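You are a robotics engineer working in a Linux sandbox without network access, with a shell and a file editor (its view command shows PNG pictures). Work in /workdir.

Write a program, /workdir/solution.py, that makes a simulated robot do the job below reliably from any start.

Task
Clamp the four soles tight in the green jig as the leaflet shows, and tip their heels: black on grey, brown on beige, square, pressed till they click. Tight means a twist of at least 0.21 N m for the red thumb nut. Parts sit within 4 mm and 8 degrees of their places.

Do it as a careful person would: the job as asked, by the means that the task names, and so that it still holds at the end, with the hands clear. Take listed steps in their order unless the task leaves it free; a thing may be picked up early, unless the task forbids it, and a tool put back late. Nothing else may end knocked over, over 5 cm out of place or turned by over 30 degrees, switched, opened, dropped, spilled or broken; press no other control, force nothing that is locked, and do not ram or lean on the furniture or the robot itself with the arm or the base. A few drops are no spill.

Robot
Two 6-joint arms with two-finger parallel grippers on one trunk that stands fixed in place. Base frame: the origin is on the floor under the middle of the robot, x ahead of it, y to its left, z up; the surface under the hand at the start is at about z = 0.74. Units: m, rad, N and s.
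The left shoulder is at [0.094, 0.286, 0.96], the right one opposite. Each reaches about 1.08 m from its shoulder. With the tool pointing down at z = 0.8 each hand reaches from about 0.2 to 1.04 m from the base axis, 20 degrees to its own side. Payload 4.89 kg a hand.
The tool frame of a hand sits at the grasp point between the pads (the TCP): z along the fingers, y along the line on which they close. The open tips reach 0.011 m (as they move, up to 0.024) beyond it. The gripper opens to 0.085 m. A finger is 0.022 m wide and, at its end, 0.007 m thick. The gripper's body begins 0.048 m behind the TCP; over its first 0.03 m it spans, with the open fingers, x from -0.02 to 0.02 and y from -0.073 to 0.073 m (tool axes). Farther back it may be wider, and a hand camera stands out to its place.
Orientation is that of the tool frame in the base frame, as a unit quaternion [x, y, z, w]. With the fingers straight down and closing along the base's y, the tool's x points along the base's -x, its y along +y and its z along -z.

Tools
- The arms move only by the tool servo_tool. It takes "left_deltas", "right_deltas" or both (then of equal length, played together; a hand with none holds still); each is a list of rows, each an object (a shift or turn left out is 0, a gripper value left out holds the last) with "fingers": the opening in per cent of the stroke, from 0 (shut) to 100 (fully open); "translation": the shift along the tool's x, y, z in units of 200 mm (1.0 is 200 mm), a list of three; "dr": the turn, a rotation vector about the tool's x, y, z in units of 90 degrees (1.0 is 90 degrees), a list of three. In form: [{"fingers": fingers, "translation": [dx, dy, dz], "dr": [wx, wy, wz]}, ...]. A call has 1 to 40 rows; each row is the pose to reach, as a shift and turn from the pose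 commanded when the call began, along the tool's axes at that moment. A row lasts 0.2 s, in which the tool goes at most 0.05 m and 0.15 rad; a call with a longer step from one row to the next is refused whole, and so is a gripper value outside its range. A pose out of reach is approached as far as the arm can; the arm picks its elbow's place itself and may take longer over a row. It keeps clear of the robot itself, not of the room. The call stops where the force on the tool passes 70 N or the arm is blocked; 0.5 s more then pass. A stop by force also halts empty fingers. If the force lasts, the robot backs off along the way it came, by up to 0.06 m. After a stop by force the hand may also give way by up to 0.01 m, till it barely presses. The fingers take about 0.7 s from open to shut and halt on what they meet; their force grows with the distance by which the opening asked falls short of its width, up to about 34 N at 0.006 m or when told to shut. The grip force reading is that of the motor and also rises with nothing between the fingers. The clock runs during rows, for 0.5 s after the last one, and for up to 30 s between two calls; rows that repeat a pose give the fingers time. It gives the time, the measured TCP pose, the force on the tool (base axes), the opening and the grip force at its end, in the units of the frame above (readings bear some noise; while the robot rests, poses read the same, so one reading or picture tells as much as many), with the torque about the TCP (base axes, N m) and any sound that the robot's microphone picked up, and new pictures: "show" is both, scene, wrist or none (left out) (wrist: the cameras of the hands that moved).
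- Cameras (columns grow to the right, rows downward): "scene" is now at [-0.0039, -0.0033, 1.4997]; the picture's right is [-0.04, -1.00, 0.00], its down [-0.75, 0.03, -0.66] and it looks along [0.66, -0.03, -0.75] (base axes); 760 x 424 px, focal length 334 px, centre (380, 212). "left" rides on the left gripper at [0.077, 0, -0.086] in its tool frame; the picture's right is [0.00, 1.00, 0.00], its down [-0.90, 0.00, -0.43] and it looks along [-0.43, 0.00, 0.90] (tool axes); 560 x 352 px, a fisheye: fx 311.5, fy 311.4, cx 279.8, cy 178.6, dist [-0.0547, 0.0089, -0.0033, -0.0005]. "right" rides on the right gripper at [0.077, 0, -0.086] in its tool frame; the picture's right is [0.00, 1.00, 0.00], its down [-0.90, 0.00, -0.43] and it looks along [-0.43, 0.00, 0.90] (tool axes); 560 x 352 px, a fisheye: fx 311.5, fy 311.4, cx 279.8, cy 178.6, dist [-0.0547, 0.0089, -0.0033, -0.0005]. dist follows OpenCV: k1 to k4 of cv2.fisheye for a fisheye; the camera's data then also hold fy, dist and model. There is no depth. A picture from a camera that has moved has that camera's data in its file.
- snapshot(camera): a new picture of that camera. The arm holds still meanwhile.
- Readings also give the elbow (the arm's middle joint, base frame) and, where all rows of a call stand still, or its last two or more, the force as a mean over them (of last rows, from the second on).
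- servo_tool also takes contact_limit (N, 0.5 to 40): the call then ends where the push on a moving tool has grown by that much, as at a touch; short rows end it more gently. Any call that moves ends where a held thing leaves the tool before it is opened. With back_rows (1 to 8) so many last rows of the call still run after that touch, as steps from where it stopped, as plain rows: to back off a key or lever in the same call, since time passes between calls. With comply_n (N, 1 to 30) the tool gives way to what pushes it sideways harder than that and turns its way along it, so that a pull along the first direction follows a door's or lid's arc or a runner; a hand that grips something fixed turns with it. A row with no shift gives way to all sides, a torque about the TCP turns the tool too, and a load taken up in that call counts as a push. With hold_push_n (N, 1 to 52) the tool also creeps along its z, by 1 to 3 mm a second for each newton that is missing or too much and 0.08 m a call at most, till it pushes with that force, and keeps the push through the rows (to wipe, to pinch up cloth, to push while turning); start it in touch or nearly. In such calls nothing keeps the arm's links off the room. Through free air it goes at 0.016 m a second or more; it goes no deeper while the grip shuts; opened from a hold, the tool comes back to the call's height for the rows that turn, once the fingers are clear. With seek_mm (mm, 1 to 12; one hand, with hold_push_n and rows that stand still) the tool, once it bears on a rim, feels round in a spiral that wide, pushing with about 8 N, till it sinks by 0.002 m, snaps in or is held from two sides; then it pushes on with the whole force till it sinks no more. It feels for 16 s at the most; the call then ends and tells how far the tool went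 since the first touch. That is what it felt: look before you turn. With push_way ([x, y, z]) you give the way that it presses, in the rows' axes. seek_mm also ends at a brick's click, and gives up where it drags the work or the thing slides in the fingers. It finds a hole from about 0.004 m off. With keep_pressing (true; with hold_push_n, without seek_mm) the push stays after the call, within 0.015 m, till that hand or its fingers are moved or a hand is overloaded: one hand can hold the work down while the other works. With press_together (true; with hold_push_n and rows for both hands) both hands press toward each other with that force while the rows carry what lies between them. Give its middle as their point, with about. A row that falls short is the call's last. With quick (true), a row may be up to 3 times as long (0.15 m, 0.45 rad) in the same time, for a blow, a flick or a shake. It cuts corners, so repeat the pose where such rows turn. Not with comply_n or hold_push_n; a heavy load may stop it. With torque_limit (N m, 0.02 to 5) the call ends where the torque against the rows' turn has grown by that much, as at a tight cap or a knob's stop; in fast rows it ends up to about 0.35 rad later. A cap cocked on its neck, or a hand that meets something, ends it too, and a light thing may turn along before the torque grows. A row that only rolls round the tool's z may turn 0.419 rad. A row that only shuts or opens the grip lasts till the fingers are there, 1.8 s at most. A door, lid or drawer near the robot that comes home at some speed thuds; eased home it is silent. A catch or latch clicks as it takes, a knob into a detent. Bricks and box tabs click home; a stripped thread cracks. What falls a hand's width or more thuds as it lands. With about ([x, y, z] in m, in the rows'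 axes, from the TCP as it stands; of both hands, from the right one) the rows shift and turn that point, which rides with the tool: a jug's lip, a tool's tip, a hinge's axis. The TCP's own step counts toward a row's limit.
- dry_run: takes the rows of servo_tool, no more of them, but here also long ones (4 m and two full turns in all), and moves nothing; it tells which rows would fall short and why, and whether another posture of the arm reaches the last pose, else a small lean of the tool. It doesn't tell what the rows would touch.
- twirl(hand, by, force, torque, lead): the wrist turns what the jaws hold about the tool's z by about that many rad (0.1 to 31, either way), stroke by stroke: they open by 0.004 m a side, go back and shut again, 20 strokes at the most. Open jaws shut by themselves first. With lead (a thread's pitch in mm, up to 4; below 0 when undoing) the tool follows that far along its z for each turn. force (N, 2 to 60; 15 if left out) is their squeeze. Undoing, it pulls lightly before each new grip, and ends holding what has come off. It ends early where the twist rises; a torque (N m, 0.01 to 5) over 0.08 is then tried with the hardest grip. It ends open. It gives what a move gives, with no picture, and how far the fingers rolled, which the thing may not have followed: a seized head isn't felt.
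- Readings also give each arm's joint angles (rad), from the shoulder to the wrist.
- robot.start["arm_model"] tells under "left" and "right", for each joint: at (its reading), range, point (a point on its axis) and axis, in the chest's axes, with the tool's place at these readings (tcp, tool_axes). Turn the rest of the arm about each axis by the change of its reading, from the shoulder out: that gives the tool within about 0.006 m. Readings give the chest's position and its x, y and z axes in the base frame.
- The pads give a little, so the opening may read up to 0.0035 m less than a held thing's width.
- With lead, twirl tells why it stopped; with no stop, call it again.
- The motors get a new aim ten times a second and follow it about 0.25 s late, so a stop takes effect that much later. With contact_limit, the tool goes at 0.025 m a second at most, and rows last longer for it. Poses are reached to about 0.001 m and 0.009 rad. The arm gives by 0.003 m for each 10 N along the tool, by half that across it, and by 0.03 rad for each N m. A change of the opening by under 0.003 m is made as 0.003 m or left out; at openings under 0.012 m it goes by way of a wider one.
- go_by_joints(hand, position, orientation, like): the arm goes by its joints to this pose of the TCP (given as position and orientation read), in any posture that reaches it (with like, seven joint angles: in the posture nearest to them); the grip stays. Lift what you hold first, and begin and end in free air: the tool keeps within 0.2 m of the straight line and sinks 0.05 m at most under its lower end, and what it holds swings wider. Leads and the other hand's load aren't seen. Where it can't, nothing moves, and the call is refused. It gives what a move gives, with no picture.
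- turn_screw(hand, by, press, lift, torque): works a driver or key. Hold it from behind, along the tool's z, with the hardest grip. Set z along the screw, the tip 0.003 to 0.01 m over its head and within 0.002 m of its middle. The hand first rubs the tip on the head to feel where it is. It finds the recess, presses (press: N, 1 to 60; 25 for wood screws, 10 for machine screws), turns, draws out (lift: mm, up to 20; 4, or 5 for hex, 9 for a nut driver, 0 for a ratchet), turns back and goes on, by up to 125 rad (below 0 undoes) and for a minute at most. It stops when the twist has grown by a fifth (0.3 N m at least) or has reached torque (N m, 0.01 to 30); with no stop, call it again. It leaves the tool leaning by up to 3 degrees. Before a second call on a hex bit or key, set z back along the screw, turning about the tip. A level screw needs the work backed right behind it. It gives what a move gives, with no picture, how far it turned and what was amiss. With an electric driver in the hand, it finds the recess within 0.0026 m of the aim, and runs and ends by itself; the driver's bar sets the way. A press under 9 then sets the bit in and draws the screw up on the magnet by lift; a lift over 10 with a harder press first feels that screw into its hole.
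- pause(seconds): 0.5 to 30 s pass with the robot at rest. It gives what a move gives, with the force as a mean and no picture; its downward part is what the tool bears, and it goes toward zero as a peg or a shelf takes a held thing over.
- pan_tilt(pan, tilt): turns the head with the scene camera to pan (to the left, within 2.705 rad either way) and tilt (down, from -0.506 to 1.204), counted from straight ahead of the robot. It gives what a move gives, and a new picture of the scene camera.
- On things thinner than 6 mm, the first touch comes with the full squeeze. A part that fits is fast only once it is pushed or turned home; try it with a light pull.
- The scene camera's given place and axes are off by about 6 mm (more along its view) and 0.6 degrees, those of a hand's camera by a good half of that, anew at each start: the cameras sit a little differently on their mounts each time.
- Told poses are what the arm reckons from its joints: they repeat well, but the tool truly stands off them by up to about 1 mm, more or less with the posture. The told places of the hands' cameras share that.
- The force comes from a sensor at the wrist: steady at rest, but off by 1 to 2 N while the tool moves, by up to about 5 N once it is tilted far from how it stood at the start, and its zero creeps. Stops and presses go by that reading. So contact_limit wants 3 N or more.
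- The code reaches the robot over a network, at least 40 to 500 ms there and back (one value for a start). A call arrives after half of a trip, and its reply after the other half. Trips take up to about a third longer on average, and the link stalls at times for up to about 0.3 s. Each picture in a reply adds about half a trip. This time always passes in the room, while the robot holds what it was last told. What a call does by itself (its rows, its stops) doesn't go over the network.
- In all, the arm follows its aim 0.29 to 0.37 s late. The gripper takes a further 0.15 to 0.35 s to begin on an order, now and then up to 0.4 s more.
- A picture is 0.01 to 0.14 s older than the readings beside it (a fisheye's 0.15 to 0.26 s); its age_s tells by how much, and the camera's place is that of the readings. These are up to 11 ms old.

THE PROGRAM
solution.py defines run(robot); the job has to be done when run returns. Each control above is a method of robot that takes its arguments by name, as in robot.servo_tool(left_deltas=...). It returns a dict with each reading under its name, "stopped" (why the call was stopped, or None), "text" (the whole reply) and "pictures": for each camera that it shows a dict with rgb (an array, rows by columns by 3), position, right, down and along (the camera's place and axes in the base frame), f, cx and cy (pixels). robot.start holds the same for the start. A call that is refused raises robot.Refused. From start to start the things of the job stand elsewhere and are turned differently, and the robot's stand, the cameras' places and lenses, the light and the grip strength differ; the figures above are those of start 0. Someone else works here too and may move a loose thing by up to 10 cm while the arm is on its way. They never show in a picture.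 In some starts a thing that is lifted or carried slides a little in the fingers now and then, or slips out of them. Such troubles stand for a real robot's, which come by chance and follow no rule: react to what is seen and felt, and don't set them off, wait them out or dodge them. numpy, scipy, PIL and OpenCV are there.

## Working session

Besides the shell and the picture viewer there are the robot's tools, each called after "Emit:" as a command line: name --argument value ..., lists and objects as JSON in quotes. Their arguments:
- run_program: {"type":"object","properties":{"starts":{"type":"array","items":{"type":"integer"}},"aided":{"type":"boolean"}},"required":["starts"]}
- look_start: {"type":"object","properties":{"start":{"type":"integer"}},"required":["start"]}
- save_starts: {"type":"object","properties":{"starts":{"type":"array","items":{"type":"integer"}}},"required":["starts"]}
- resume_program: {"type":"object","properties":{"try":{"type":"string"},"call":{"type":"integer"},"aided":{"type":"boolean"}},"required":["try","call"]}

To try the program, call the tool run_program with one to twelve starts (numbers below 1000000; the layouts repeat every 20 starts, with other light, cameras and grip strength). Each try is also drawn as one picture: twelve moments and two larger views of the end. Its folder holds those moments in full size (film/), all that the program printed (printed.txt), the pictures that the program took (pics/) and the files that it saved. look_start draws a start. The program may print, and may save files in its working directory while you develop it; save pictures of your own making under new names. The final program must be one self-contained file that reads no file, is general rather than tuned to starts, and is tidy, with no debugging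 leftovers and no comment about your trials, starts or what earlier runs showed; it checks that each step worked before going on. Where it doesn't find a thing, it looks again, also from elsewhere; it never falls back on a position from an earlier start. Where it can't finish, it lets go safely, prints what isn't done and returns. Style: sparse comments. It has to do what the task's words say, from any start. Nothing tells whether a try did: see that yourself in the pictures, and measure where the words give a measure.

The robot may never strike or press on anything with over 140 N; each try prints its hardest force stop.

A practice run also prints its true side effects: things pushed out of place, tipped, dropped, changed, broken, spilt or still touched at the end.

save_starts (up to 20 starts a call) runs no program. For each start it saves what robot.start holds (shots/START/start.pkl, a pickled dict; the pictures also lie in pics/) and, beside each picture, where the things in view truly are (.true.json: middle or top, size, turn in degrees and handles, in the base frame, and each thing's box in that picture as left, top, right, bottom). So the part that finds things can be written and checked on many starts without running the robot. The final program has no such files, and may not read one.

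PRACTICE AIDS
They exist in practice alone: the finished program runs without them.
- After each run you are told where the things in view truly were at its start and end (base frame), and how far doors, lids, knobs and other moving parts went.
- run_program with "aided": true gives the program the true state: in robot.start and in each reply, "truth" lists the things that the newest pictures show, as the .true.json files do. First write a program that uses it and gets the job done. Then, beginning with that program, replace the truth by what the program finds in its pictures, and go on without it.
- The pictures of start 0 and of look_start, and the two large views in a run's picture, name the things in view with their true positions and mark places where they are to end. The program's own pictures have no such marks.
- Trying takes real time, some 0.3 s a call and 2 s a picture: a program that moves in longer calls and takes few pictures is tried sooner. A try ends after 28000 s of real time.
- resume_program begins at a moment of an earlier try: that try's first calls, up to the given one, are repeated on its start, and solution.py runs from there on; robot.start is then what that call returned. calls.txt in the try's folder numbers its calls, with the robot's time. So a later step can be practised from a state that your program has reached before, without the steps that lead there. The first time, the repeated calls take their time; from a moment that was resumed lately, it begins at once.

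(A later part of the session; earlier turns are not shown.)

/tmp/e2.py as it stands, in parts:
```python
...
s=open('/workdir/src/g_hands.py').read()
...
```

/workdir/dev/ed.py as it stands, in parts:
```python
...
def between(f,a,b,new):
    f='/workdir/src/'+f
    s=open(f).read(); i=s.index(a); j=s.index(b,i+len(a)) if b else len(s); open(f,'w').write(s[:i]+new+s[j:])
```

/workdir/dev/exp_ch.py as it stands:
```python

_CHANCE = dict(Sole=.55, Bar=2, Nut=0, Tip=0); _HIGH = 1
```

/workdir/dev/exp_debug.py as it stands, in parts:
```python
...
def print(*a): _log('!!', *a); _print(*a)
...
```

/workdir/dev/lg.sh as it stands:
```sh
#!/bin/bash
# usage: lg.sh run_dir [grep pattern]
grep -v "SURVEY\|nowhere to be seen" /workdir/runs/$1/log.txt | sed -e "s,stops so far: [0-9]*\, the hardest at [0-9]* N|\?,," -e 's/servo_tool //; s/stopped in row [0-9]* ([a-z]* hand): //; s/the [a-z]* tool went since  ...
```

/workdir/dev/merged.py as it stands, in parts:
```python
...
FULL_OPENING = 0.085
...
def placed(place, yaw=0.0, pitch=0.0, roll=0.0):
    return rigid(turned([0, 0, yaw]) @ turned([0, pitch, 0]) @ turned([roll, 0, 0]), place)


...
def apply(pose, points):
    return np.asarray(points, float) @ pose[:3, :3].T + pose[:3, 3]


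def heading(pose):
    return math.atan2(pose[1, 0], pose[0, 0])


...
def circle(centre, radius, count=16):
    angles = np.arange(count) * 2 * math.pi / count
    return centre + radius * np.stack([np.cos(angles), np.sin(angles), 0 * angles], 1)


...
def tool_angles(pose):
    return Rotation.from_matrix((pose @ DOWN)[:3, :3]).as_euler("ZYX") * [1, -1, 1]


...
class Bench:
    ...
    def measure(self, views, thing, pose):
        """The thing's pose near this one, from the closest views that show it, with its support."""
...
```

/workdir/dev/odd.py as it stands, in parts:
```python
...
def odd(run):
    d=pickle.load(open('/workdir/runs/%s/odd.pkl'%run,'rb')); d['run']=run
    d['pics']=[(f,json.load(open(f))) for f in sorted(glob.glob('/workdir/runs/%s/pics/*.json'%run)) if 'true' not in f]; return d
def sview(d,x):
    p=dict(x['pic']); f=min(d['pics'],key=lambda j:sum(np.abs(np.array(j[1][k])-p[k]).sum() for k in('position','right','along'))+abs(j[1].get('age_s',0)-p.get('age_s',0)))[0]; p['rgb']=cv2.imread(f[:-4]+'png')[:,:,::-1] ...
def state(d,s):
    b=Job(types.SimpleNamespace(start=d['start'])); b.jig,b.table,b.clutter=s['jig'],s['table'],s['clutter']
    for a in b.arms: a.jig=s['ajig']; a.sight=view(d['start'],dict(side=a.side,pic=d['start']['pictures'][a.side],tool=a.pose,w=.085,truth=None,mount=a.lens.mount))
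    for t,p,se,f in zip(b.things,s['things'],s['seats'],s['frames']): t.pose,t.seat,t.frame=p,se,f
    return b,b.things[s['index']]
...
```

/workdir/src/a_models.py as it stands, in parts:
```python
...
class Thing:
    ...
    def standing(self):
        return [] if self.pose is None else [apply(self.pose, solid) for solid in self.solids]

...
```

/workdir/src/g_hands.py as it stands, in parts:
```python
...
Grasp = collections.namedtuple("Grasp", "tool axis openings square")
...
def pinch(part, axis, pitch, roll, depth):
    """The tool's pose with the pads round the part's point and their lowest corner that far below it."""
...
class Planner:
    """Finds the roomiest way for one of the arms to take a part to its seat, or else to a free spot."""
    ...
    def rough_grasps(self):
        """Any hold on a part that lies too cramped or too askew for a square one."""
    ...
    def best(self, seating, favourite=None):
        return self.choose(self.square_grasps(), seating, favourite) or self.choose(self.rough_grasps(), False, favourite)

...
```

Emit:
run_program --starts '[541,542,544,547,548,549,554,556]' --aided true

```text
start 541: the program ran to its end; ended at 1001 s after 331 calls; force stops 0; side effects: none; picture: runs/039_start541/film.png
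truly, at the start (base frame, m): left grey sandal sole middle [0.624, 0.363, 0.763], turned 179.0 degrees; right grey sandal sole middle [0.611, -0.161, 0.763], turned 179.0 degrees; left beige sandal sole middle [0.585, 0.5, 0.763], turned 163.0 degrees; right beige sandal sole middle [0.581, -0.276, 0.763], turned 175.0 degrees; clamp bar middle [0.809, 0.079, 0.747], turned -91.0 degrees; red thumb nut middle [0.879, 0.485, 0.749], turned -140.0 degrees; red thumb nut middle [0.888, 0.388, 0.749], turned -25.0 degrees; black peg tip middle [0.694, 0.002, 0.76], turned -5.0 degrees; black peg tip middle [0.612, -0.066, 0.76], turned 38.0 degrees; brown peg tip middle [0.771, 0.065, 0.748], turned -88.0 degrees; brown peg tip middle [0.747, -0.343, 0.748], turned 85.0 degrees; water coupling middle [0.645, 0.625, 0.772], turned 90.0 degrees; seat core middle [0.55, 0.625, 0.748], turned -90.0 degrees; tip holder middle [0.805, -0.215, 0.753], turned -90.0 degrees; copper sprue bush middle [0.7, 0.625, 0.762], turned -90.0 degrees; drilled holder middle [0.705, 0.625, 0.753], turned -90.0 degrees
truly, at the end (base frame, m): 
Trying to move the black tip aside: the black tip slipped out.
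Trying to put the left grey sole in its place: the left grey sole slipped out.
Trying to put the right grey sole in its place: the right grey sole slipped out.
Trying to put the right grey sole in its place: the right grey sole slipped out.
Trying to put the right beige sole in its place: the right beige sole slipped out.
Trying to put the clamp bar in its place: the clamp bar slipped out.
Trying to put the clamp bar in its place: the clamp bar slipped out.
The soles are clamped and the heels are tipped.

start 542: the program ran to its end; ended at 671 s after 217 calls; force stops 0; side effects: none; picture: runs/039_start542/film.png
truly, at the start (base frame, m): left grey sandal sole middle [0.649, 0.11, 0.763], turned 180.0 degrees; right grey sandal sole middle [0.549, -0.376, 0.764], turned 171.0 degrees; left beige sandal sole middle [0.504, 0.226, 0.763], turned -173.0 degrees; right beige sandal sole middle [0.547, -0.537, 0.763], turned 18.0 degrees; clamp bar middle [0.795, -0.136, 0.747], turned -91.0 degrees; red thumb nut middle [0.841, 0.164, 0.749], turned -71.0 degrees; red thumb nut middle [0.959, 0.165, 0.749], turned 54.0 degrees; black peg tip middle [0.865, -0.461, 0.748], turned 152.0 degrees; black peg tip middle [0.727, -0.275, 0.76], turned 26.0 degrees; brown peg tip middle [0.641, -0.12, 0.76], turned 159.0 degrees; brown peg tip middle [0.671, -0.264, 0.76], turned -8.0 degrees; water coupling middle [0.645, 0.375, 0.772], turned 90.0 degrees; seat core middle [0.55, 0.375, 0.748], turned -90.0 degrees; copper sprue bush middle [0.7, 0.375, 0.762], turned -90.0 degrees; guide pillar middle [0.765, 0.375, 0.792], turned -90.0 degrees; drilled holder middle [0.705, 0.375, 0.753], turned -90.0 degrees
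truly, at the end (base frame, m): left grey sandal sole middle [0.619, -0.006, 0.775], turned -180.0 degrees; right grey sandal sole middle [0.619, -0.105, 0.775], turned -180.0 degrees; left beige sandal sole middle [0.619, -0.196, 0.775], turned -180.0 degrees; right beige sandal sole middle [0.618, -0.294, 0.775], turned 180.0 degrees; clamp bar middle [0.658, -0.151, 0.773], turned -90.0 degrees; red thumb nut middle [0.841, 0.164, 0.749], turned -71.0 degrees; red thumb nut middle [0.959, 0.165, 0.749], turned 54.0 degrees; black peg tip middle [0.865, -0.461, 0.748], turned 152.0 degrees; black peg tip middle [0.356, 0.0, 0.748], turned 30.0 degrees; brown peg tip middle [0.356, -0.099, 0.748], turned 180.0 degrees; brown peg tip middle [0.357, 0.101, 0.749], turned 0.0 degrees; core pin middle [0.53, 0.615, 0.758], turned -90.0 degrees; brass thumb nut middle [0.53, 0.54, 0.749], turned 90.0 degrees; cavity block middle [0.55, 0.452, 0.766], turned -90.0 degrees; cavity block middle [0.65, 0.452, 0.766], turned 90.0 degrees; seat core middle [0.55, 0.375, 0.748], turned -90.0 degrees
Trying to put the right grey sole in its place: the right grey sole slipped out.
Trying to put the right beige sole in its place: the right beige sole slipped out.
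Trying to put the clamp bar in its place: the clamp bar slipped out.
The soles are clamped and the heels are tipped.

start 544: the program ran to its end; ended at 823 s after 264 calls; force stops 0; side effects: none; picture: runs/039_start544/film.png
truly, at the start (base frame, m): left grey sandal sole middle [0.658, 0.316, 0.763], turned 174.0 degrees; right grey sandal sole middle [0.741, -0.207, 0.763], turned -180.0 degrees; left beige sandal sole middle [0.629, 0.44, 0.763], turned 175.0 degrees; right beige sandal sole middle [0.743, -0.311, 0.763], turned -179.0 degrees; clamp bar middle [0.912, 0.047, 0.747], turned -90.0 degrees; red thumb nut middle [0.881, 0.322, 0.749], turned -95.0 degrees; red thumb nut middle [0.942, 0.387, 0.749], turned -87.0 degrees; black peg tip middle [0.869, 0.044, 0.748], turned -61.0 degrees; black peg tip middle [0.933, -0.381, 0.748], turned -28.0 degrees; brown peg tip middle [0.887, -0.026, 0.748], turned 65.0 degrees; brown peg tip middle [0.668, -0.393, 0.748], turned 117.0 degrees; water coupling middle [0.745, 0.575, 0.772], turned 90.0 degrees; seat core middle [0.65, 0.575, 0.748], turned -90.0 degrees; copper sprue bush middle [0.8, 0.575, 0.762], turned -90.0 degrees; drilled holder middle [0.805, 0.575, 0.753], turned -90.0 degrees; guide pillar middle [0.865, 0.575, 0.792], turned -90.0 degrees
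truly, at the end (base frame, m): left grey sandal sole middle [0.718, 0.194, 0.775], turned -180.0 degrees; right grey sandal sole middle [0.718, 0.096, 0.775], turned -180.0 degrees; left beige sandal sole middle [0.718, 0.003, 0.775], turned -180.0 degrees; right beige sandal sole middle [0.719, -0.094, 0.775], turned -180.0 degrees; clamp bar middle [0.758, 0.051, 0.773], turned -90.0 degrees; red thumb nut middle [0.881, 0.322, 0.749], turned -95.0 degrees; red thumb nut middle [0.942, 0.387, 0.749], turned -87.0 degrees; black peg tip middle [0.457, 0.0, 0.748], turned -90.0 degrees; black peg tip middle [0.933, -0.381, 0.748], turned -28.0 degrees; brown peg tip middle [0.457, -0.099, 0.749], turned 90.0 degrees; brown peg tip middle [0.668, -0.393, 0.748], turned 117.0 degrees; cavity block middle [0.65, 0.652, 0.766], turned -90.0 degrees; seat core middle [0.65, 0.575, 0.748], turned -90.0 degrees; brass thumb nut middle [0.63, 0.74, 0.749], turned 90.0 degrees; water coupling middle [0.745, 0.575, 0.772], turned 90.0 degrees; cavity block middle [0.75, 0.652, 0.766], turned 90.0 degrees
Trying to put the right grey sole in its place: the right grey sole slipped out.
Trying to put the left beige sole in its place: the left beige sole slipped out.
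Trying to put the right beige sole in its place: the right beige sole slipped out.
Trying to put the clamp bar in its place: the clamp bar slipped out.
Trying to put the clamp bar in its place: the clamp bar slipped out.
The soles are clamped and the heels are tipped.

start 547: the program ran to its end; ended at 916 s after 283 calls; force stops 0; side effects: none; picture: runs/039_start547/film.png
truly, at the start (base frame, m): left grey sandal sole middle [0.618, 0.213, 0.763], turned -178.0 degrees; right grey sandal sole middle [0.618, -0.313, 0.763], turned 179.0 degrees; left beige sandal sole middle [0.592, 0.342, 0.763], turned 172.0 degrees; right beige sandal sole middle [0.608, -0.422, 0.763], turned 178.0 degrees; clamp bar middle [0.802, -0.06, 0.747], turned -92.0 degrees; red thumb nut middle [0.786, 0.229, 0.749], turned -131.0 degrees; red thumb nut middle [0.83, 0.3, 0.749], turned -76.0 degrees; black peg tip middle [0.791, -0.25, 0.748], turned 117.0 degrees; black peg tip middle [0.719, -0.104, 0.76], turned -144.0 degrees; brown peg tip middle [0.776, -0.511, 0.748], turned -64.0 degrees; brown peg tip middle [0.848, -0.286, 0.748], turned 42.0 degrees; water coupling middle [0.645, 0.475, 0.772], turned 90.0 degrees; guide pillar middle [0.765, 0.475, 0.792], turned -90.0 degrees; copper sprue bush middle [0.7, 0.475, 0.762], turned -90.0 degrees; tip holder middle [0.805, -0.365, 0.753], turned -90.0 degrees; tipping leaflet middle [0.937, -0.05, 0.873], turned -90.0 degrees
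truly, at the end (base frame, m): left grey sandal sole middle [0.619, 0.094, 0.775], turned 180.0 degrees; right grey sandal sole middle [0.619, -0.003, 0.775], turned 180.0 degrees; left beige sandal sole middle [0.618, -0.096, 0.775], turned -180.0 degrees; right beige sandal sole middle [0.619, -0.195, 0.775], turned -180.0 degrees; clamp bar middle [0.657, -0.049, 0.773], turned -90.0 degrees; red thumb nut middle [0.786, 0.229, 0.749], turned -131.0 degrees; red thumb nut middle [0.83, 0.3, 0.749], turned -76.0 degrees; black peg tip middle [0.356, -0.1, 0.749], turned 120.0 degrees; black peg tip middle [0.358, 0.0, 0.748], turned 180.0 degrees; brown peg tip middle [0.776, -0.511, 0.748], turned -64.0 degrees; brown peg tip middle [0.848, -0.286, 0.748], turned 42.0 degrees; cavity block middle [0.55, 0.552, 0.766], turned -90.0 degrees; brass thumb nut middle [0.53, 0.64, 0.749], turned 90.0 degrees; core pin middle [0.53, 0.715, 0.758], turned -90.0 degrees; seat core middle [0.55, 0.475, 0.748], turned -90.0 degrees; cavity block middle [0.65, 0.552, 0.766], turned 90.0 degrees
Trying to put the left grey sole in its place: the fingers met something above the left grey sole.
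Trying to put the left grey sole in its place: the left grey sole slipped out.
Trying to put the right grey sole in its place: the right grey sole slipped out.
Trying to put the left beige sole in its place: the left beige sole slipped out.
Trying to put the clamp bar in its place: the clamp bar slipped out.
Trying to put the clamp bar in its place: the clamp bar slipped out.
The soles are clamped and the heels are tipped.

start 548: the program ran to its end; ended at 826 s after 242 calls; force stops 0; side effects: none; picture: runs/039_start548/film.png
truly, at the start (base frame, m): left grey sandal sole middle [0.536, 0.297, 0.763], turned 7.0 degrees; right grey sandal sole middle [0.639, -0.209, 0.763], turned 0.0 degrees; left beige sandal sole middle [0.661, 0.464, 0.763], turned -169.0 degrees; right beige sandal sole middle [0.681, -0.326, 0.763], turned 172.0 degrees; clamp bar middle [0.844, 0.056, 0.747], turned -88.0 degrees; red thumb nut middle [0.942, 0.451, 0.749], turned -72.0 degrees; red thumb nut middle [1.001, 0.358, 0.749], turned -81.0 degrees; black peg tip middle [0.924, -0.307, 0.748], turned 146.0 degrees; black peg tip middle [0.815, -0.15, 0.748], turned 43.0 degrees; brown peg tip middle [0.921, -0.356, 0.748], turned 92.0 degrees; brown peg tip middle [0.881, -0.347, 0.748], turned -136.0 degrees; water coupling middle [0.695, 0.575, 0.772], turned 90.0 degrees; seat core middle [0.6, 0.575, 0.748], turned -90.0 degrees; copper sprue bush middle [0.75, 0.575, 0.762], turned -90.0 degrees; drilled holder middle [0.755, 0.575, 0.753], turned -90.0 degrees; guide pillar middle [0.815, 0.575, 0.792], turned -90.0 degrees
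truly, at the end (base frame, m): left grey sandal sole middle [0.668, 0.194, 0.775], turned 180.0 degrees; right grey sandal sole middle [0.668, 0.096, 0.775], turned -180.0 degrees; left beige sandal sole middle [0.668, 0.004, 0.775], turned 180.0 degrees; right beige sandal sole middle [0.669, -0.094, 0.775], turned 180.0 degrees; clamp bar middle [0.708, 0.049, 0.773], turned -90.0 degrees; red thumb nut middle [0.942, 0.451, 0.749], turned -72.0 degrees; red thumb nut middle [1.001, 0.358, 0.749], turned -81.0 degrees; black peg tip middle [0.924, -0.307, 0.748], turned 146.0 degrees; black peg tip middle [0.406, 0.0, 0.749], turned 90.0 degrees; brown peg tip middle [0.921, -0.356, 0.748], turned 92.0 degrees; brown peg tip middle [0.881, -0.347, 0.748], turned -136.0 degrees; cavity block middle [0.6, 0.652, 0.766], turned -90.0 degrees; seat core middle [0.6, 0.575, 0.748], turned -90.0 degrees; brass thumb nut middle [0.58, 0.74, 0.749], turned 90.0 degrees; water coupling middle [0.695, 0.575, 0.772], turned 90.0 degrees; core pin middle [0.58, 0.815, 0.758], turned -90.0 degrees
Trying to put the right beige sole in its place: the right beige sole slipped out.
Trying to put the clamp bar in its place: the clamp bar slipped out.
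Trying to put the clamp bar in its place: the clamp bar slipped out.
The soles are clamped and the heels are tipped.

start 549: the program ran to its end; ended at 848 s after 235 calls; force stops 0; side effects: none; picture: runs/039_start549/film.png
truly, at the start (base frame, m): left grey sandal sole middle [0.609, 0.217, 0.763], turned 179.0 degrees; right grey sandal sole middle [0.599, -0.319, 0.763], turned 173.0 degrees; left beige sandal sole middle [0.859, 0.354, 0.763], turned -12.0 degrees; right beige sandal sole middle [0.544, -0.485, 0.763], turned 13.0 degrees; clamp bar middle [0.798, -0.047, 0.747], turned -91.0 degrees; red thumb nut middle [0.773, 0.181, 0.749], turned 108.0 degrees; red thumb nut middle [0.833, 0.248, 0.749], turned 4.0 degrees; black peg tip middle [0.832, -0.188, 0.752], turned 174.0 degrees; black peg tip middle [0.741, -0.198, 0.76], turned -156.0 degrees; brown peg tip middle [0.682, -0.059, 0.76], turned -121.0 degrees; brown peg tip middle [0.853, -0.449, 0.748], turned 79.0 degrees; tip holder middle [0.805, -0.365, 0.753], turned -90.0 degrees; water coupling middle [0.645, 0.475, 0.772], turned 90.0 degrees; seat core middle [0.55, 0.475, 0.748], turned -90.0 degrees
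truly, at the end (base frame, m): 
Trying to put the clamp bar in its place: the clamp bar slipped out.
Trying to move the clamp bar aside: the clamp bar wasn't caught.
Trying to move the clamp bar aside: the clamp bar wasn't caught.
Trying to put the clamp bar in its place: the clamp bar slipped out.
The soles are clamped and the heels are tipped.

start 554: the program ran to its end; ended at 912 s after 301 calls; force stops 0; side effects: none; picture: runs/039_start554/film.png
truly, at the start (base frame, m): left grey sandal sole middle [0.618, 0.213, 0.763], turned -178.0 degrees; right grey sandal sole middle [0.609, -0.315, 0.763], turned 177.0 degrees; left beige sandal sole middle [0.604, 0.351, 0.763], turned -164.0 degrees; right beige sandal sole middle [0.624, -0.452, 0.763], turned 4.0 degrees; clamp bar middle [0.8, -0.05, 0.747], turned -90.0 degrees; red thumb nut middle [0.87, 0.397, 0.749], turned 43.0 degrees; red thumb nut middle [0.907, 0.225, 0.749], turned 144.0 degrees; black peg tip middle [0.714, -0.148, 0.76], turned -174.0 degrees; black peg tip middle [0.592, -0.199, 0.76], turned -58.0 degrees; brown peg tip middle [0.81, -0.069, 0.762], turned 79.0 degrees; brown peg tip middle [0.858, -0.42, 0.748], turned -126.0 degrees; water coupling middle [0.645, 0.475, 0.772], turned 90.0 degrees; copper sprue bush middle [0.7, 0.475, 0.762], turned -90.0 degrees; guide pillar middle [0.765, 0.475, 0.792], turned -90.0 degrees; drilled holder middle [0.705, 0.475, 0.753], turned -90.0 degrees; seat core middle [0.55, 0.475, 0.748], turned -90.0 degrees
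truly, at the end (base frame, m): left grey sandal sole middle [0.618, 0.094, 0.775], turned 180.0 degrees; right grey sandal sole middle [0.617, -0.004, 0.775], turned 180.0 degrees; left beige sandal sole middle [0.618, -0.097, 0.775], turned 180.0 degrees; right beige sandal sole middle [0.618, -0.193, 0.775], turned 180.0 degrees; clamp bar middle [0.658, -0.05, 0.773], turned -90.0 degrees; red thumb nut middle [0.87, 0.397, 0.749], turned 43.0 degrees; red thumb nut middle [0.907, 0.225, 0.749], turned 144.0 degrees; black peg tip middle [0.295, -0.002, 0.749], turned -83.0 degrees; black peg tip middle [0.357, -0.1, 0.748], turned -90.0 degrees; brown peg tip middle [0.357, 0.1, 0.748], turned 90.0 degrees; brown peg tip middle [0.858, -0.42, 0.748], turned -126.0 degrees; cavity block middle [0.55, 0.552, 0.766], turned -90.0 degrees; brass thumb nut middle [0.53, 0.64, 0.749], turned 90.0 degrees; core pin middle [0.53, 0.715, 0.758], turned -90.0 degrees; seat core middle [0.55, 0.475, 0.748], turned -90.0 degrees; cavity block middle [0.65, 0.552, 0.766], turned 90.0 degrees
Trying to put the right grey sole in its place: the right grey sole slipped out.
Trying to put the clamp bar in its place: the clamp bar slipped out.
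Trying to move the clamp bar aside: the clamp bar wasn't caught.
Trying to move the clamp bar aside: the clamp bar wasn't caught.
Trying to put the clamp bar in its place: the clamp bar slipped out.
The soles are clamped and the heels are tipped.

start 556: the program ran to its end; ended at 845 s after 267 calls; force stops 0; side effects: none; picture: runs/039_start556/film.png
truly, at the start (base frame, m): left grey sandal sole middle [0.709, 0.218, 0.763], turned 180.0 degrees; right grey sandal sole middle [0.722, -0.305, 0.763], turned 179.0 degrees; left beige sandal sole middle [0.725, 0.349, 0.763], turned 6.0 degrees; right beige sandal sole middle [0.722, -0.423, 0.763], turned -174.0 degrees; clamp bar middle [0.9, -0.032, 0.747], turned -89.0 degrees; red thumb nut middle [1.004, 0.27, 0.749], turned -75.0 degrees; red thumb nut middle [0.967, 0.209, 0.749], turned 154.0 degrees; black peg tip middle [0.959, -0.476, 0.748], turned 153.0 degrees; black peg tip middle [0.914, -0.41, 0.76], turned -147.0 degrees; brown peg tip middle [0.893, -0.507, 0.748], turned 64.0 degrees; brown peg tip middle [0.853, -0.107, 0.76], turned 130.0 degrees; water coupling middle [0.745, 0.475, 0.772], turned 90.0 degrees; seat core middle [0.65, 0.475, 0.748], turned -90.0 degrees; copper sprue bush middle [0.8, 0.475, 0.762], turned -90.0 degrees; drilled holder middle [0.805, 0.475, 0.753], turned -90.0 degrees; guide pillar middle [0.865, 0.475, 0.792], turned -90.0 degrees
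truly, at the end (base frame, m): left grey sandal sole middle [0.718, 0.093, 0.775], turned -180.0 degrees; right grey sandal sole middle [0.718, -0.003, 0.775], turned -180.0 degrees; left beige sandal sole middle [0.718, -0.097, 0.775], turned -180.0 degrees; right beige sandal sole middle [0.718, -0.194, 0.775], turned -180.0 degrees; clamp bar middle [0.758, -0.051, 0.773], turned -90.0 degrees; red thumb nut middle [1.004, 0.27, 0.749], turned -75.0 degrees; red thumb nut middle [0.967, 0.209, 0.749], turned 154.0 degrees; black peg tip middle [0.959, -0.476, 0.748], turned 153.0 degrees; black peg tip middle [0.914, -0.41, 0.76], turned -147.0 degrees; brown peg tip middle [0.893, -0.507, 0.748], turned 64.0 degrees; brown peg tip middle [0.457, 0.0, 0.748], turned 180.0 degrees; brass thumb nut middle [0.63, 0.64, 0.749], turned 90.0 degrees; cavity block middle [0.65, 0.552, 0.766], turned -90.0 degrees; core pin middle [0.63, 0.715, 0.758], turned -90.0 degrees; seat core middle [0.65, 0.475, 0.748], turned -90.0 degrees; cavity block middle [0.75, 0.552, 0.766], turned 90.0 degrees
Trying to put the left grey sole in its place: the fingers met something above the left grey sole.
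Trying to put the right grey sole in its place: the right grey sole slipped out.
Trying to put the right beige sole in its place: the right beige sole slipped out.
Trying to put the clamp bar in its place: the clamp bar slipped out.
Trying to move the clamp bar aside: the clamp bar wasn't caught.
Trying to move the clamp bar aside: the clamp bar wasn't caught.
Trying to put the clamp bar in its place: the clamp bar slipped out.
The soles are clamped and the heels are tipped.
```

```bash
cd /workdir; dev/lg.sh 039_start549 "bar\|held\|take\|shut" 175 | sed -n '/INJECT clamp/,$p' | head -24; echo; dev/lg.sh 039_start556 . 175 | grep -B6 -A6 "met something"; dev/lg.sh 039_start547 . 175 | grep -B5 -A6 "met something"; tail -n 6 runs/039_start541/log.txt runs/039_start549/log.txt | cut -c1-170
```

```text
[136 491s] INJECT clamp bar [0.6832 -0.0484 0.8193]
[140 498s] SEEK clamp bar [0.6637 -0.0495 0.8308]
[144 514s] !! Trying to put the clamp bar in its place: the clamp bar slipped out.
[144 514s] PUT_ASIDE clamp bar [0.6961 -0.0497 0.7685] cpu 57
[146 530s] saw clamp bar q0.96 [0.696 -0.0496 0.7685] yaw 90 tilt 31.5 moved 0.2 TRUE err [-0. 0.4 -0.5] yaw -0.1 tilt 148
[146 530s] take right [0.696 -0.0496 0.7943] [1.57 0. 0.] 0.033 ROUGH -> [0.4208 -0.05 0.7717] [1.57 0. 0.55] 0.033 False
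[149 542s] shut on 0.0 [0.701 -0.0498 0.8051]
[150 544s] !! Trying to move the clamp bar aside: the clamp bar wasn't caught.
[150 544s] PUT_ASIDE clamp bar [0.696 -0.0496 0.7685] cpu 69
[153 560s] saw clamp bar q0.97 [0.6953 -0.0503 0.7686] yaw 90 tilt 31.2 moved 0.9 TRUE err [0.3 0.7 -0.4] yaw 0.0 tilt 148
[153 560s] take right [0.6953 -0.0503 0.794] [-1.57 0. 0.] 0.033 ROUGH -> [0.4204 -0.05 0.7717] [-1.57 0. -0.54] 0.033 False
[156 572s] shut on 0.0 [0.7009 -0.0501 0.8049]
[157 575s] !! Trying to move the clamp bar aside: the clamp bar wasn't caught.
[157 575s] PUT_ASIDE clamp bar [0.6953 -0.0503 0.7686] cpu 79
[160 588s] saw clamp bar q0.97 [0.695 -0.0504 0.7688] yaw 90 tilt 31.0 moved 0.4 TRUE err [0. 0.6 -0.2] yaw 0.0 tilt 148
[160 588s] take right [0.695 -0.0504 0.79] [1.57 0. 0.] 0.033 ROUGH -> [0.4182 -0.05 0.7717] [1.57 0. 0.54] 0.033 False
[163 606s] held w 0.0276 off [-0. 0.1 0.3]
[181 667s] PUT clamp bar [0.4074 -0.0503 0.7519] cpu 93
[183 679s] saw clamp bar q0.98 [0.4066 -0.0499 0.7461] yaw 89 tilt 0.2 moved 5.9 
[183 679s] take right [0.4067 -0.0499 0.7652] [1.56 0. 0.] 0.036 -> [0.6574 -0.0496 0.7921] [1.57 -0. -0.] 0.036 True
[186 687s] held w 0.024 off [0.2 0.5 -0.]
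[188 692s] INJECT clamp bar [0.5525 -0.0498 0.7912]
[192 699s] SEEK clamp bar [0.5716 -0.0498 0.8057]
[196 716s] !! Trying to put the clamp bar in its place: the clamp bar slipped out.

[30 152s] hover off [-0.4 -0.1 12.] w 0.0181 
[31 156s] {'cl': 3} right [0.4572 0.0002 0.7735] F [0.7, 0.2, 0.8] w 0.0181 touch
[33 158s] PUT left grey sole [0.709 0.2168 0.7396] cpu 42
[36 171s] saw left grey sole q0.98 [0.7092 0.2167 0.7398] yaw -0 tilt 0.3 moved 0.3 TRUE err [0.2 -0.1 -0.2] yaw -0.3 tilt 0
[36 171s] take left [0.7381 0.2182 0.7665] [-0. 0. 0.] 0.078 -> [0.7476 0.0936 0.7786] [0. -0. -0.] 0.06 True
[41 179s] {'cl': 5} left [0.7384 0.2183 0.7717] F [0.0, -1.3, 1.4] w 0.0785 touch
[41 179s] !! Trying to put the left grey sole in its place: the fingers met something above the left grey sole.
[41 179s] PUT left grey sole [0.7092 0.2167 0.7398] cpu 43
[44 188s] saw left grey sole q0.00 [0.7092 0.2167 0.7398] yaw -0 tilt 0.3 moved 0.0 TRUE err [-61.8 -15.1 -0.2] yaw 1.7 tilt 0
[44 188s] SEEK left grey sole [0.7092 0.2167 0.7398]
[47 200s] found [0.7709 0.231 0.74] tilt 0
[49 207s] saw left grey sole q0.98 [0.7709 0.2311 0.7396] yaw -2 tilt 0.1 moved 0.4 TRUE err [-0.1 -0.7 -0.4] yaw -0.4 tilt 0
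[49 207s] take left [0.7999 0.2315 0.7663] [-0.04 0. -0.] 0.078 -> [0.7475 0.0936 0.7786] [0. -0. -0.] 0.06 True
[45 205s] {'cl': 3} right [0.3576 -0.1004 0.7787] F [-0.5, -0.3, 0.3] w 0.018 touch
[47 208s] PUT left grey sole [0.6179 0.2117 0.7401] cpu 46
[50 220s] saw left grey sole q0.99 [0.6181 0.2118 0.74] yaw 2 tilt 0.1 moved 0.2 TRUE err [0. 0. 0.] yaw -0.5 tilt 0
[50 220s] take left [0.647 0.2142 0.7667] [0.03 0. 0.] 0.078 -> [0.6472 0.0943 0.7786] [-0. -0. 0.] 0.06 True
[54 229s] {'cl': 5} left [0.6474 0.2147 0.7738] F [-0.8, -1.0, 1.2] w 0.0784 touch
[54 229s] !! Trying to put the left grey sole in its place: the fingers met something above the left grey sole.
[54 229s] PUT left grey sole [0.6181 0.2118 0.74] cpu 47
[57 238s] saw left grey sole q0.00 [0.6181 0.2118 0.74] yaw 2 tilt 0.1 moved 0.0 TRUE err [55.2 -52. 0.] yaw 5.5 tilt 0
[57 238s] SEEK left grey sole [0.6181 0.2118 0.74]
[60 250s] found [0.5626 0.2641 0.74] tilt 0
[62 259s] saw left grey sole q0.99 [0.5627 0.264 0.7399] yaw -5 tilt 0.2 moved 0.2 TRUE err [-0.2 0.2 -0.1] yaw -0.5 tilt 0
[62 259s] take left [0.5917 0.2633 0.7691] [-0.08 0. -0.] 0.068 -> [0.6472 0.0943 0.7811] [-0. -0. 0.] 0.06 True
==> runs/039_start541/log.txt <==
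[324 965s]     servo_tool {'contact_limit': 5} left [0.6573 0.0999 0.8004] F [-0.2, -0.4, -2.4] w 0.0239 stopped in row 17 (left hand): touch
[325 984s]     servo_tool {'hold_push_n': 10, 'seek_mm': 3} left [0.658  0.099  0.7905] F [-0.6, 12.1, 6.5] w 0.0239 the left tool went since the first touch: [0.0001, -0
[326 985s]     servo_tool {'contact_limit': 5} left [0.658  0.0989 0.7905] F [0.9, 0.9, -1.4] w 0.0239 stopped in row 4 (left hand): touch
[330 994s]   saw clamp bar q0.92 [0.6581 0.0993 0.7725] yaw 90 tilt 0.1 moved 1.6 seat [-0.8 -1.  -0.5] -0.4 
[331 1001s] !! The soles are clamped and the heels are tipped.
[331 1001s] END cpu 92

==> runs/039_start549/log.txt <==
[228 819s]     servo_tool {'contact_limit': 5} right [ 0.658  -0.0491  0.7997] F [0.0, 0.0, -1.8] w 0.024 stopped in row 17 (right hand): touch
[229 831s]     servo_tool {'hold_push_n': 10, 'seek_mm': 3} right [ 0.6581 -0.0482  0.7905] F [1.4, -0.3, -1.4] w 0.024 the right tool went since the first touch: [0.0003
[230 832s]     servo_tool {'contact_limit': 5} right [ 0.6582 -0.0482  0.7905] F [0.8, -0.1, -2.4] w 0.024 stopped in row 3 (right hand): touch
[234 842s]   saw clamp bar q0.97 [ 0.6585 -0.0486  0.7726] yaw 90 tilt 0.3 moved 0.7 seat [ 1.  -1.1 -0.4] -0.5 
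[235 848s] !! The soles are clamped and the heels are tipped.
[235 848s] END cpu 102
```

```bash
cd /workdir/dev; cat > t.py <<'EOF'
import sys; sys.path.insert(0,'/workdir/dev')
from ed import *
between('g_hands.py','    def rough_grasps','    def best','''    def rough_grasps(self):
        """Any hold on a part that lies too cramped or too askew for a square one, best below its widest line."""
        part = self.part
        points = np.vstack(part.standing()) - part.place
        for axis in apply(placed([0, 0, 0], heading(part.pose)), circle(np.zeros(3), 1, 16)):
            across = points @ axis
            opening = round(2 * np.abs(across).max() + 0.005, 3)
            if opening > FULL_OPENING:
                continue
            widest = min(points[side > side.max() - 0.002, 2].max() for side in (across, -across))
            for pitch, aside, rise in itertools.product((0, 0.3, -0.3), (0, 0.005, -0.005, 0.009, -0.009), (0.002, 0.006, 0.01, 0.014)):
                end = points[:, 2].min() + rise
                tool = pinch(part, axis, pitch, 0, -end) @ placed([aside, 0, 0])
                yield 60 * (abs(aside) + rise) + 2 * (end > widest - 0.002), Grasp(tool, axis, (opening,), False)

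''')
EOF
python3 t.py; cat > t.py <<'EOF'
from odd import *
np.set_printoptions(precision=4,suppress=True)
for run,call in (('039_start549',146),('037_start525',8),('037_start525',134),('036_start526',25),('034_start525',167)):
    d=odd(run); s=min(d['shots'],key=lambda s:abs(s['views'][-1]['call']-call)); b,th=state(d,s)
    th.pose,q=b.measure([sview(d,x) for x in s['views']],th,s['prior']); t=time.time()
    m=Planner(b,th).best(True)
    print(run,call,th.place,None if m is None else (m.arm.side,m.grasp.tool[:3,3],tool_angles(m.grasp.tool).round(2),m.opening,m.release[:3,3],tool_angles(m.release).round(2)),round(time.time()-t,1))
EOF
export OMP_NUM_THREADS=1 OPENBLAS_NUM_THREADS=1; python3 t.py; cat tdrop.py | head -30; cd ..; echo '
_CHANCE = dict(Sole=0, Bar=0, Nut=.9, Tip=.7); _HIGH = .5' > dev/exp_ch.py; dev/build.sh exp_debug.py exp_ch.py exp_slip.py
```

```text
039_start549 146 [ 0.696  -0.0496  0.7685] ('right', array([ 0.696 , -0.0496,  0.7863]), array([1.57, 0.  , 0.  ]), np.float64(0.033), array([ 0.4166, -0.05  ,  0.7717]), array([1.57, 0.  , 0.55])) 4.0
037_start525 8 [0.6406 0.1032 0.7805] None 1.9
037_start525 134 [0.6448 0.1082 0.7771] None 1.7
036_start526 25 [ 0.8193 -0.0002  0.7511] ('left', array([ 0.8193, -0.0049,  0.7805]), array([ 1.57, -0.3 ,  0.  ]), np.float64(0.02), array([0.4369, 0.1453, 0.7751]), array([ 1.36, -0.22, -0.77])) 0.6
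034_start525 167 [0.677  0.1169 0.769 ] ('left', array([0.677 , 0.1119, 0.7962]), array([1.57, 0.  , 0.  ]), np.float64(0.032), array([0.3968, 0.045 , 0.7722]), array([ 1.57,  0.  , -0.38])) 1.8
from svl import *
import multiprocessing as mp
# random dropped tips round the finished jig: how many can be got at, and in how many moves they are seated
def one(seed):
    cv2.setNumThreads(1); rng=np.random.default_rng(seed)
    S,J=loaded(400+seed%20)
    for p in J.soles+[J.bar]+J.nuts: p.pose=J.jig@p.seat
    for t in J.tips: t.pose=None
    out=[]; T=J.terrain()
    for k in range(6):
        t=J.tips[k%4]; J.find_hole(None,t)
        while True:
            tl=rng.choice([.98,np.pi/2,np.pi],p=[.35,.1,.55])
            P=placed(J.jig[:3,3]+[rng.uniform(-.17,.17),rng.uniform(-.2,.2),0],rng.uniform(0,7),tl)@placed([0,0,0],rng.uniform(0,7)*(tl>3))
            pts=apply(P,np.vstack([skin(s,.002) for s in t.solids])); g=T.heights(pts,1)
            if np.ptp(g)<.001 and g.max()<JIG_TOP+.001: break
        P=shifted(P,(g.max()-apply(P,np.vstack(t.solids))[:,2].min())*UP); t.pose=P; t.frame=J.jig
        line='%s t%.0f:'%((P[:3,3]-J.jig[:3,3])[:2].round(3),np.degrees(tl)); t0=time.time()
        for n in range(5):
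            m=Planner(J,t).best(True)
            if m is None:
                try: arm,tool,shift=Planner(J,t).drag()
                except Trouble: line+=' FAIL'; break
                line+=' DRAG%s'%shift[:2].round(3); t.pose=shifted(t.pose,shift); continue
            room=J.terrain(t).clearance(apply(m.grasp.tool,hand_points(m.opening)))
            line+=' %s%.2f>%.2f(%.1f)'%('' if m.grasp.square else 'R',tool_angles(m.grasp.tool)[1],tool_angles(m.release)[1],room)
            if m.seating: line+=' OK'; break
            t.pose=m.release@hold_of(m.grasp.tool,t,m.grasp.axis)
            if abs(tilt(t.pose)-1.45)<.05: t.pose=placed(t.place,rng.uniform(0,7),rng.choice([.98,np.pi/2]))
            t.pose=shifted(t.pose,(TABLE-np.vstack(t.standing())[:,2].min())*UP)
```

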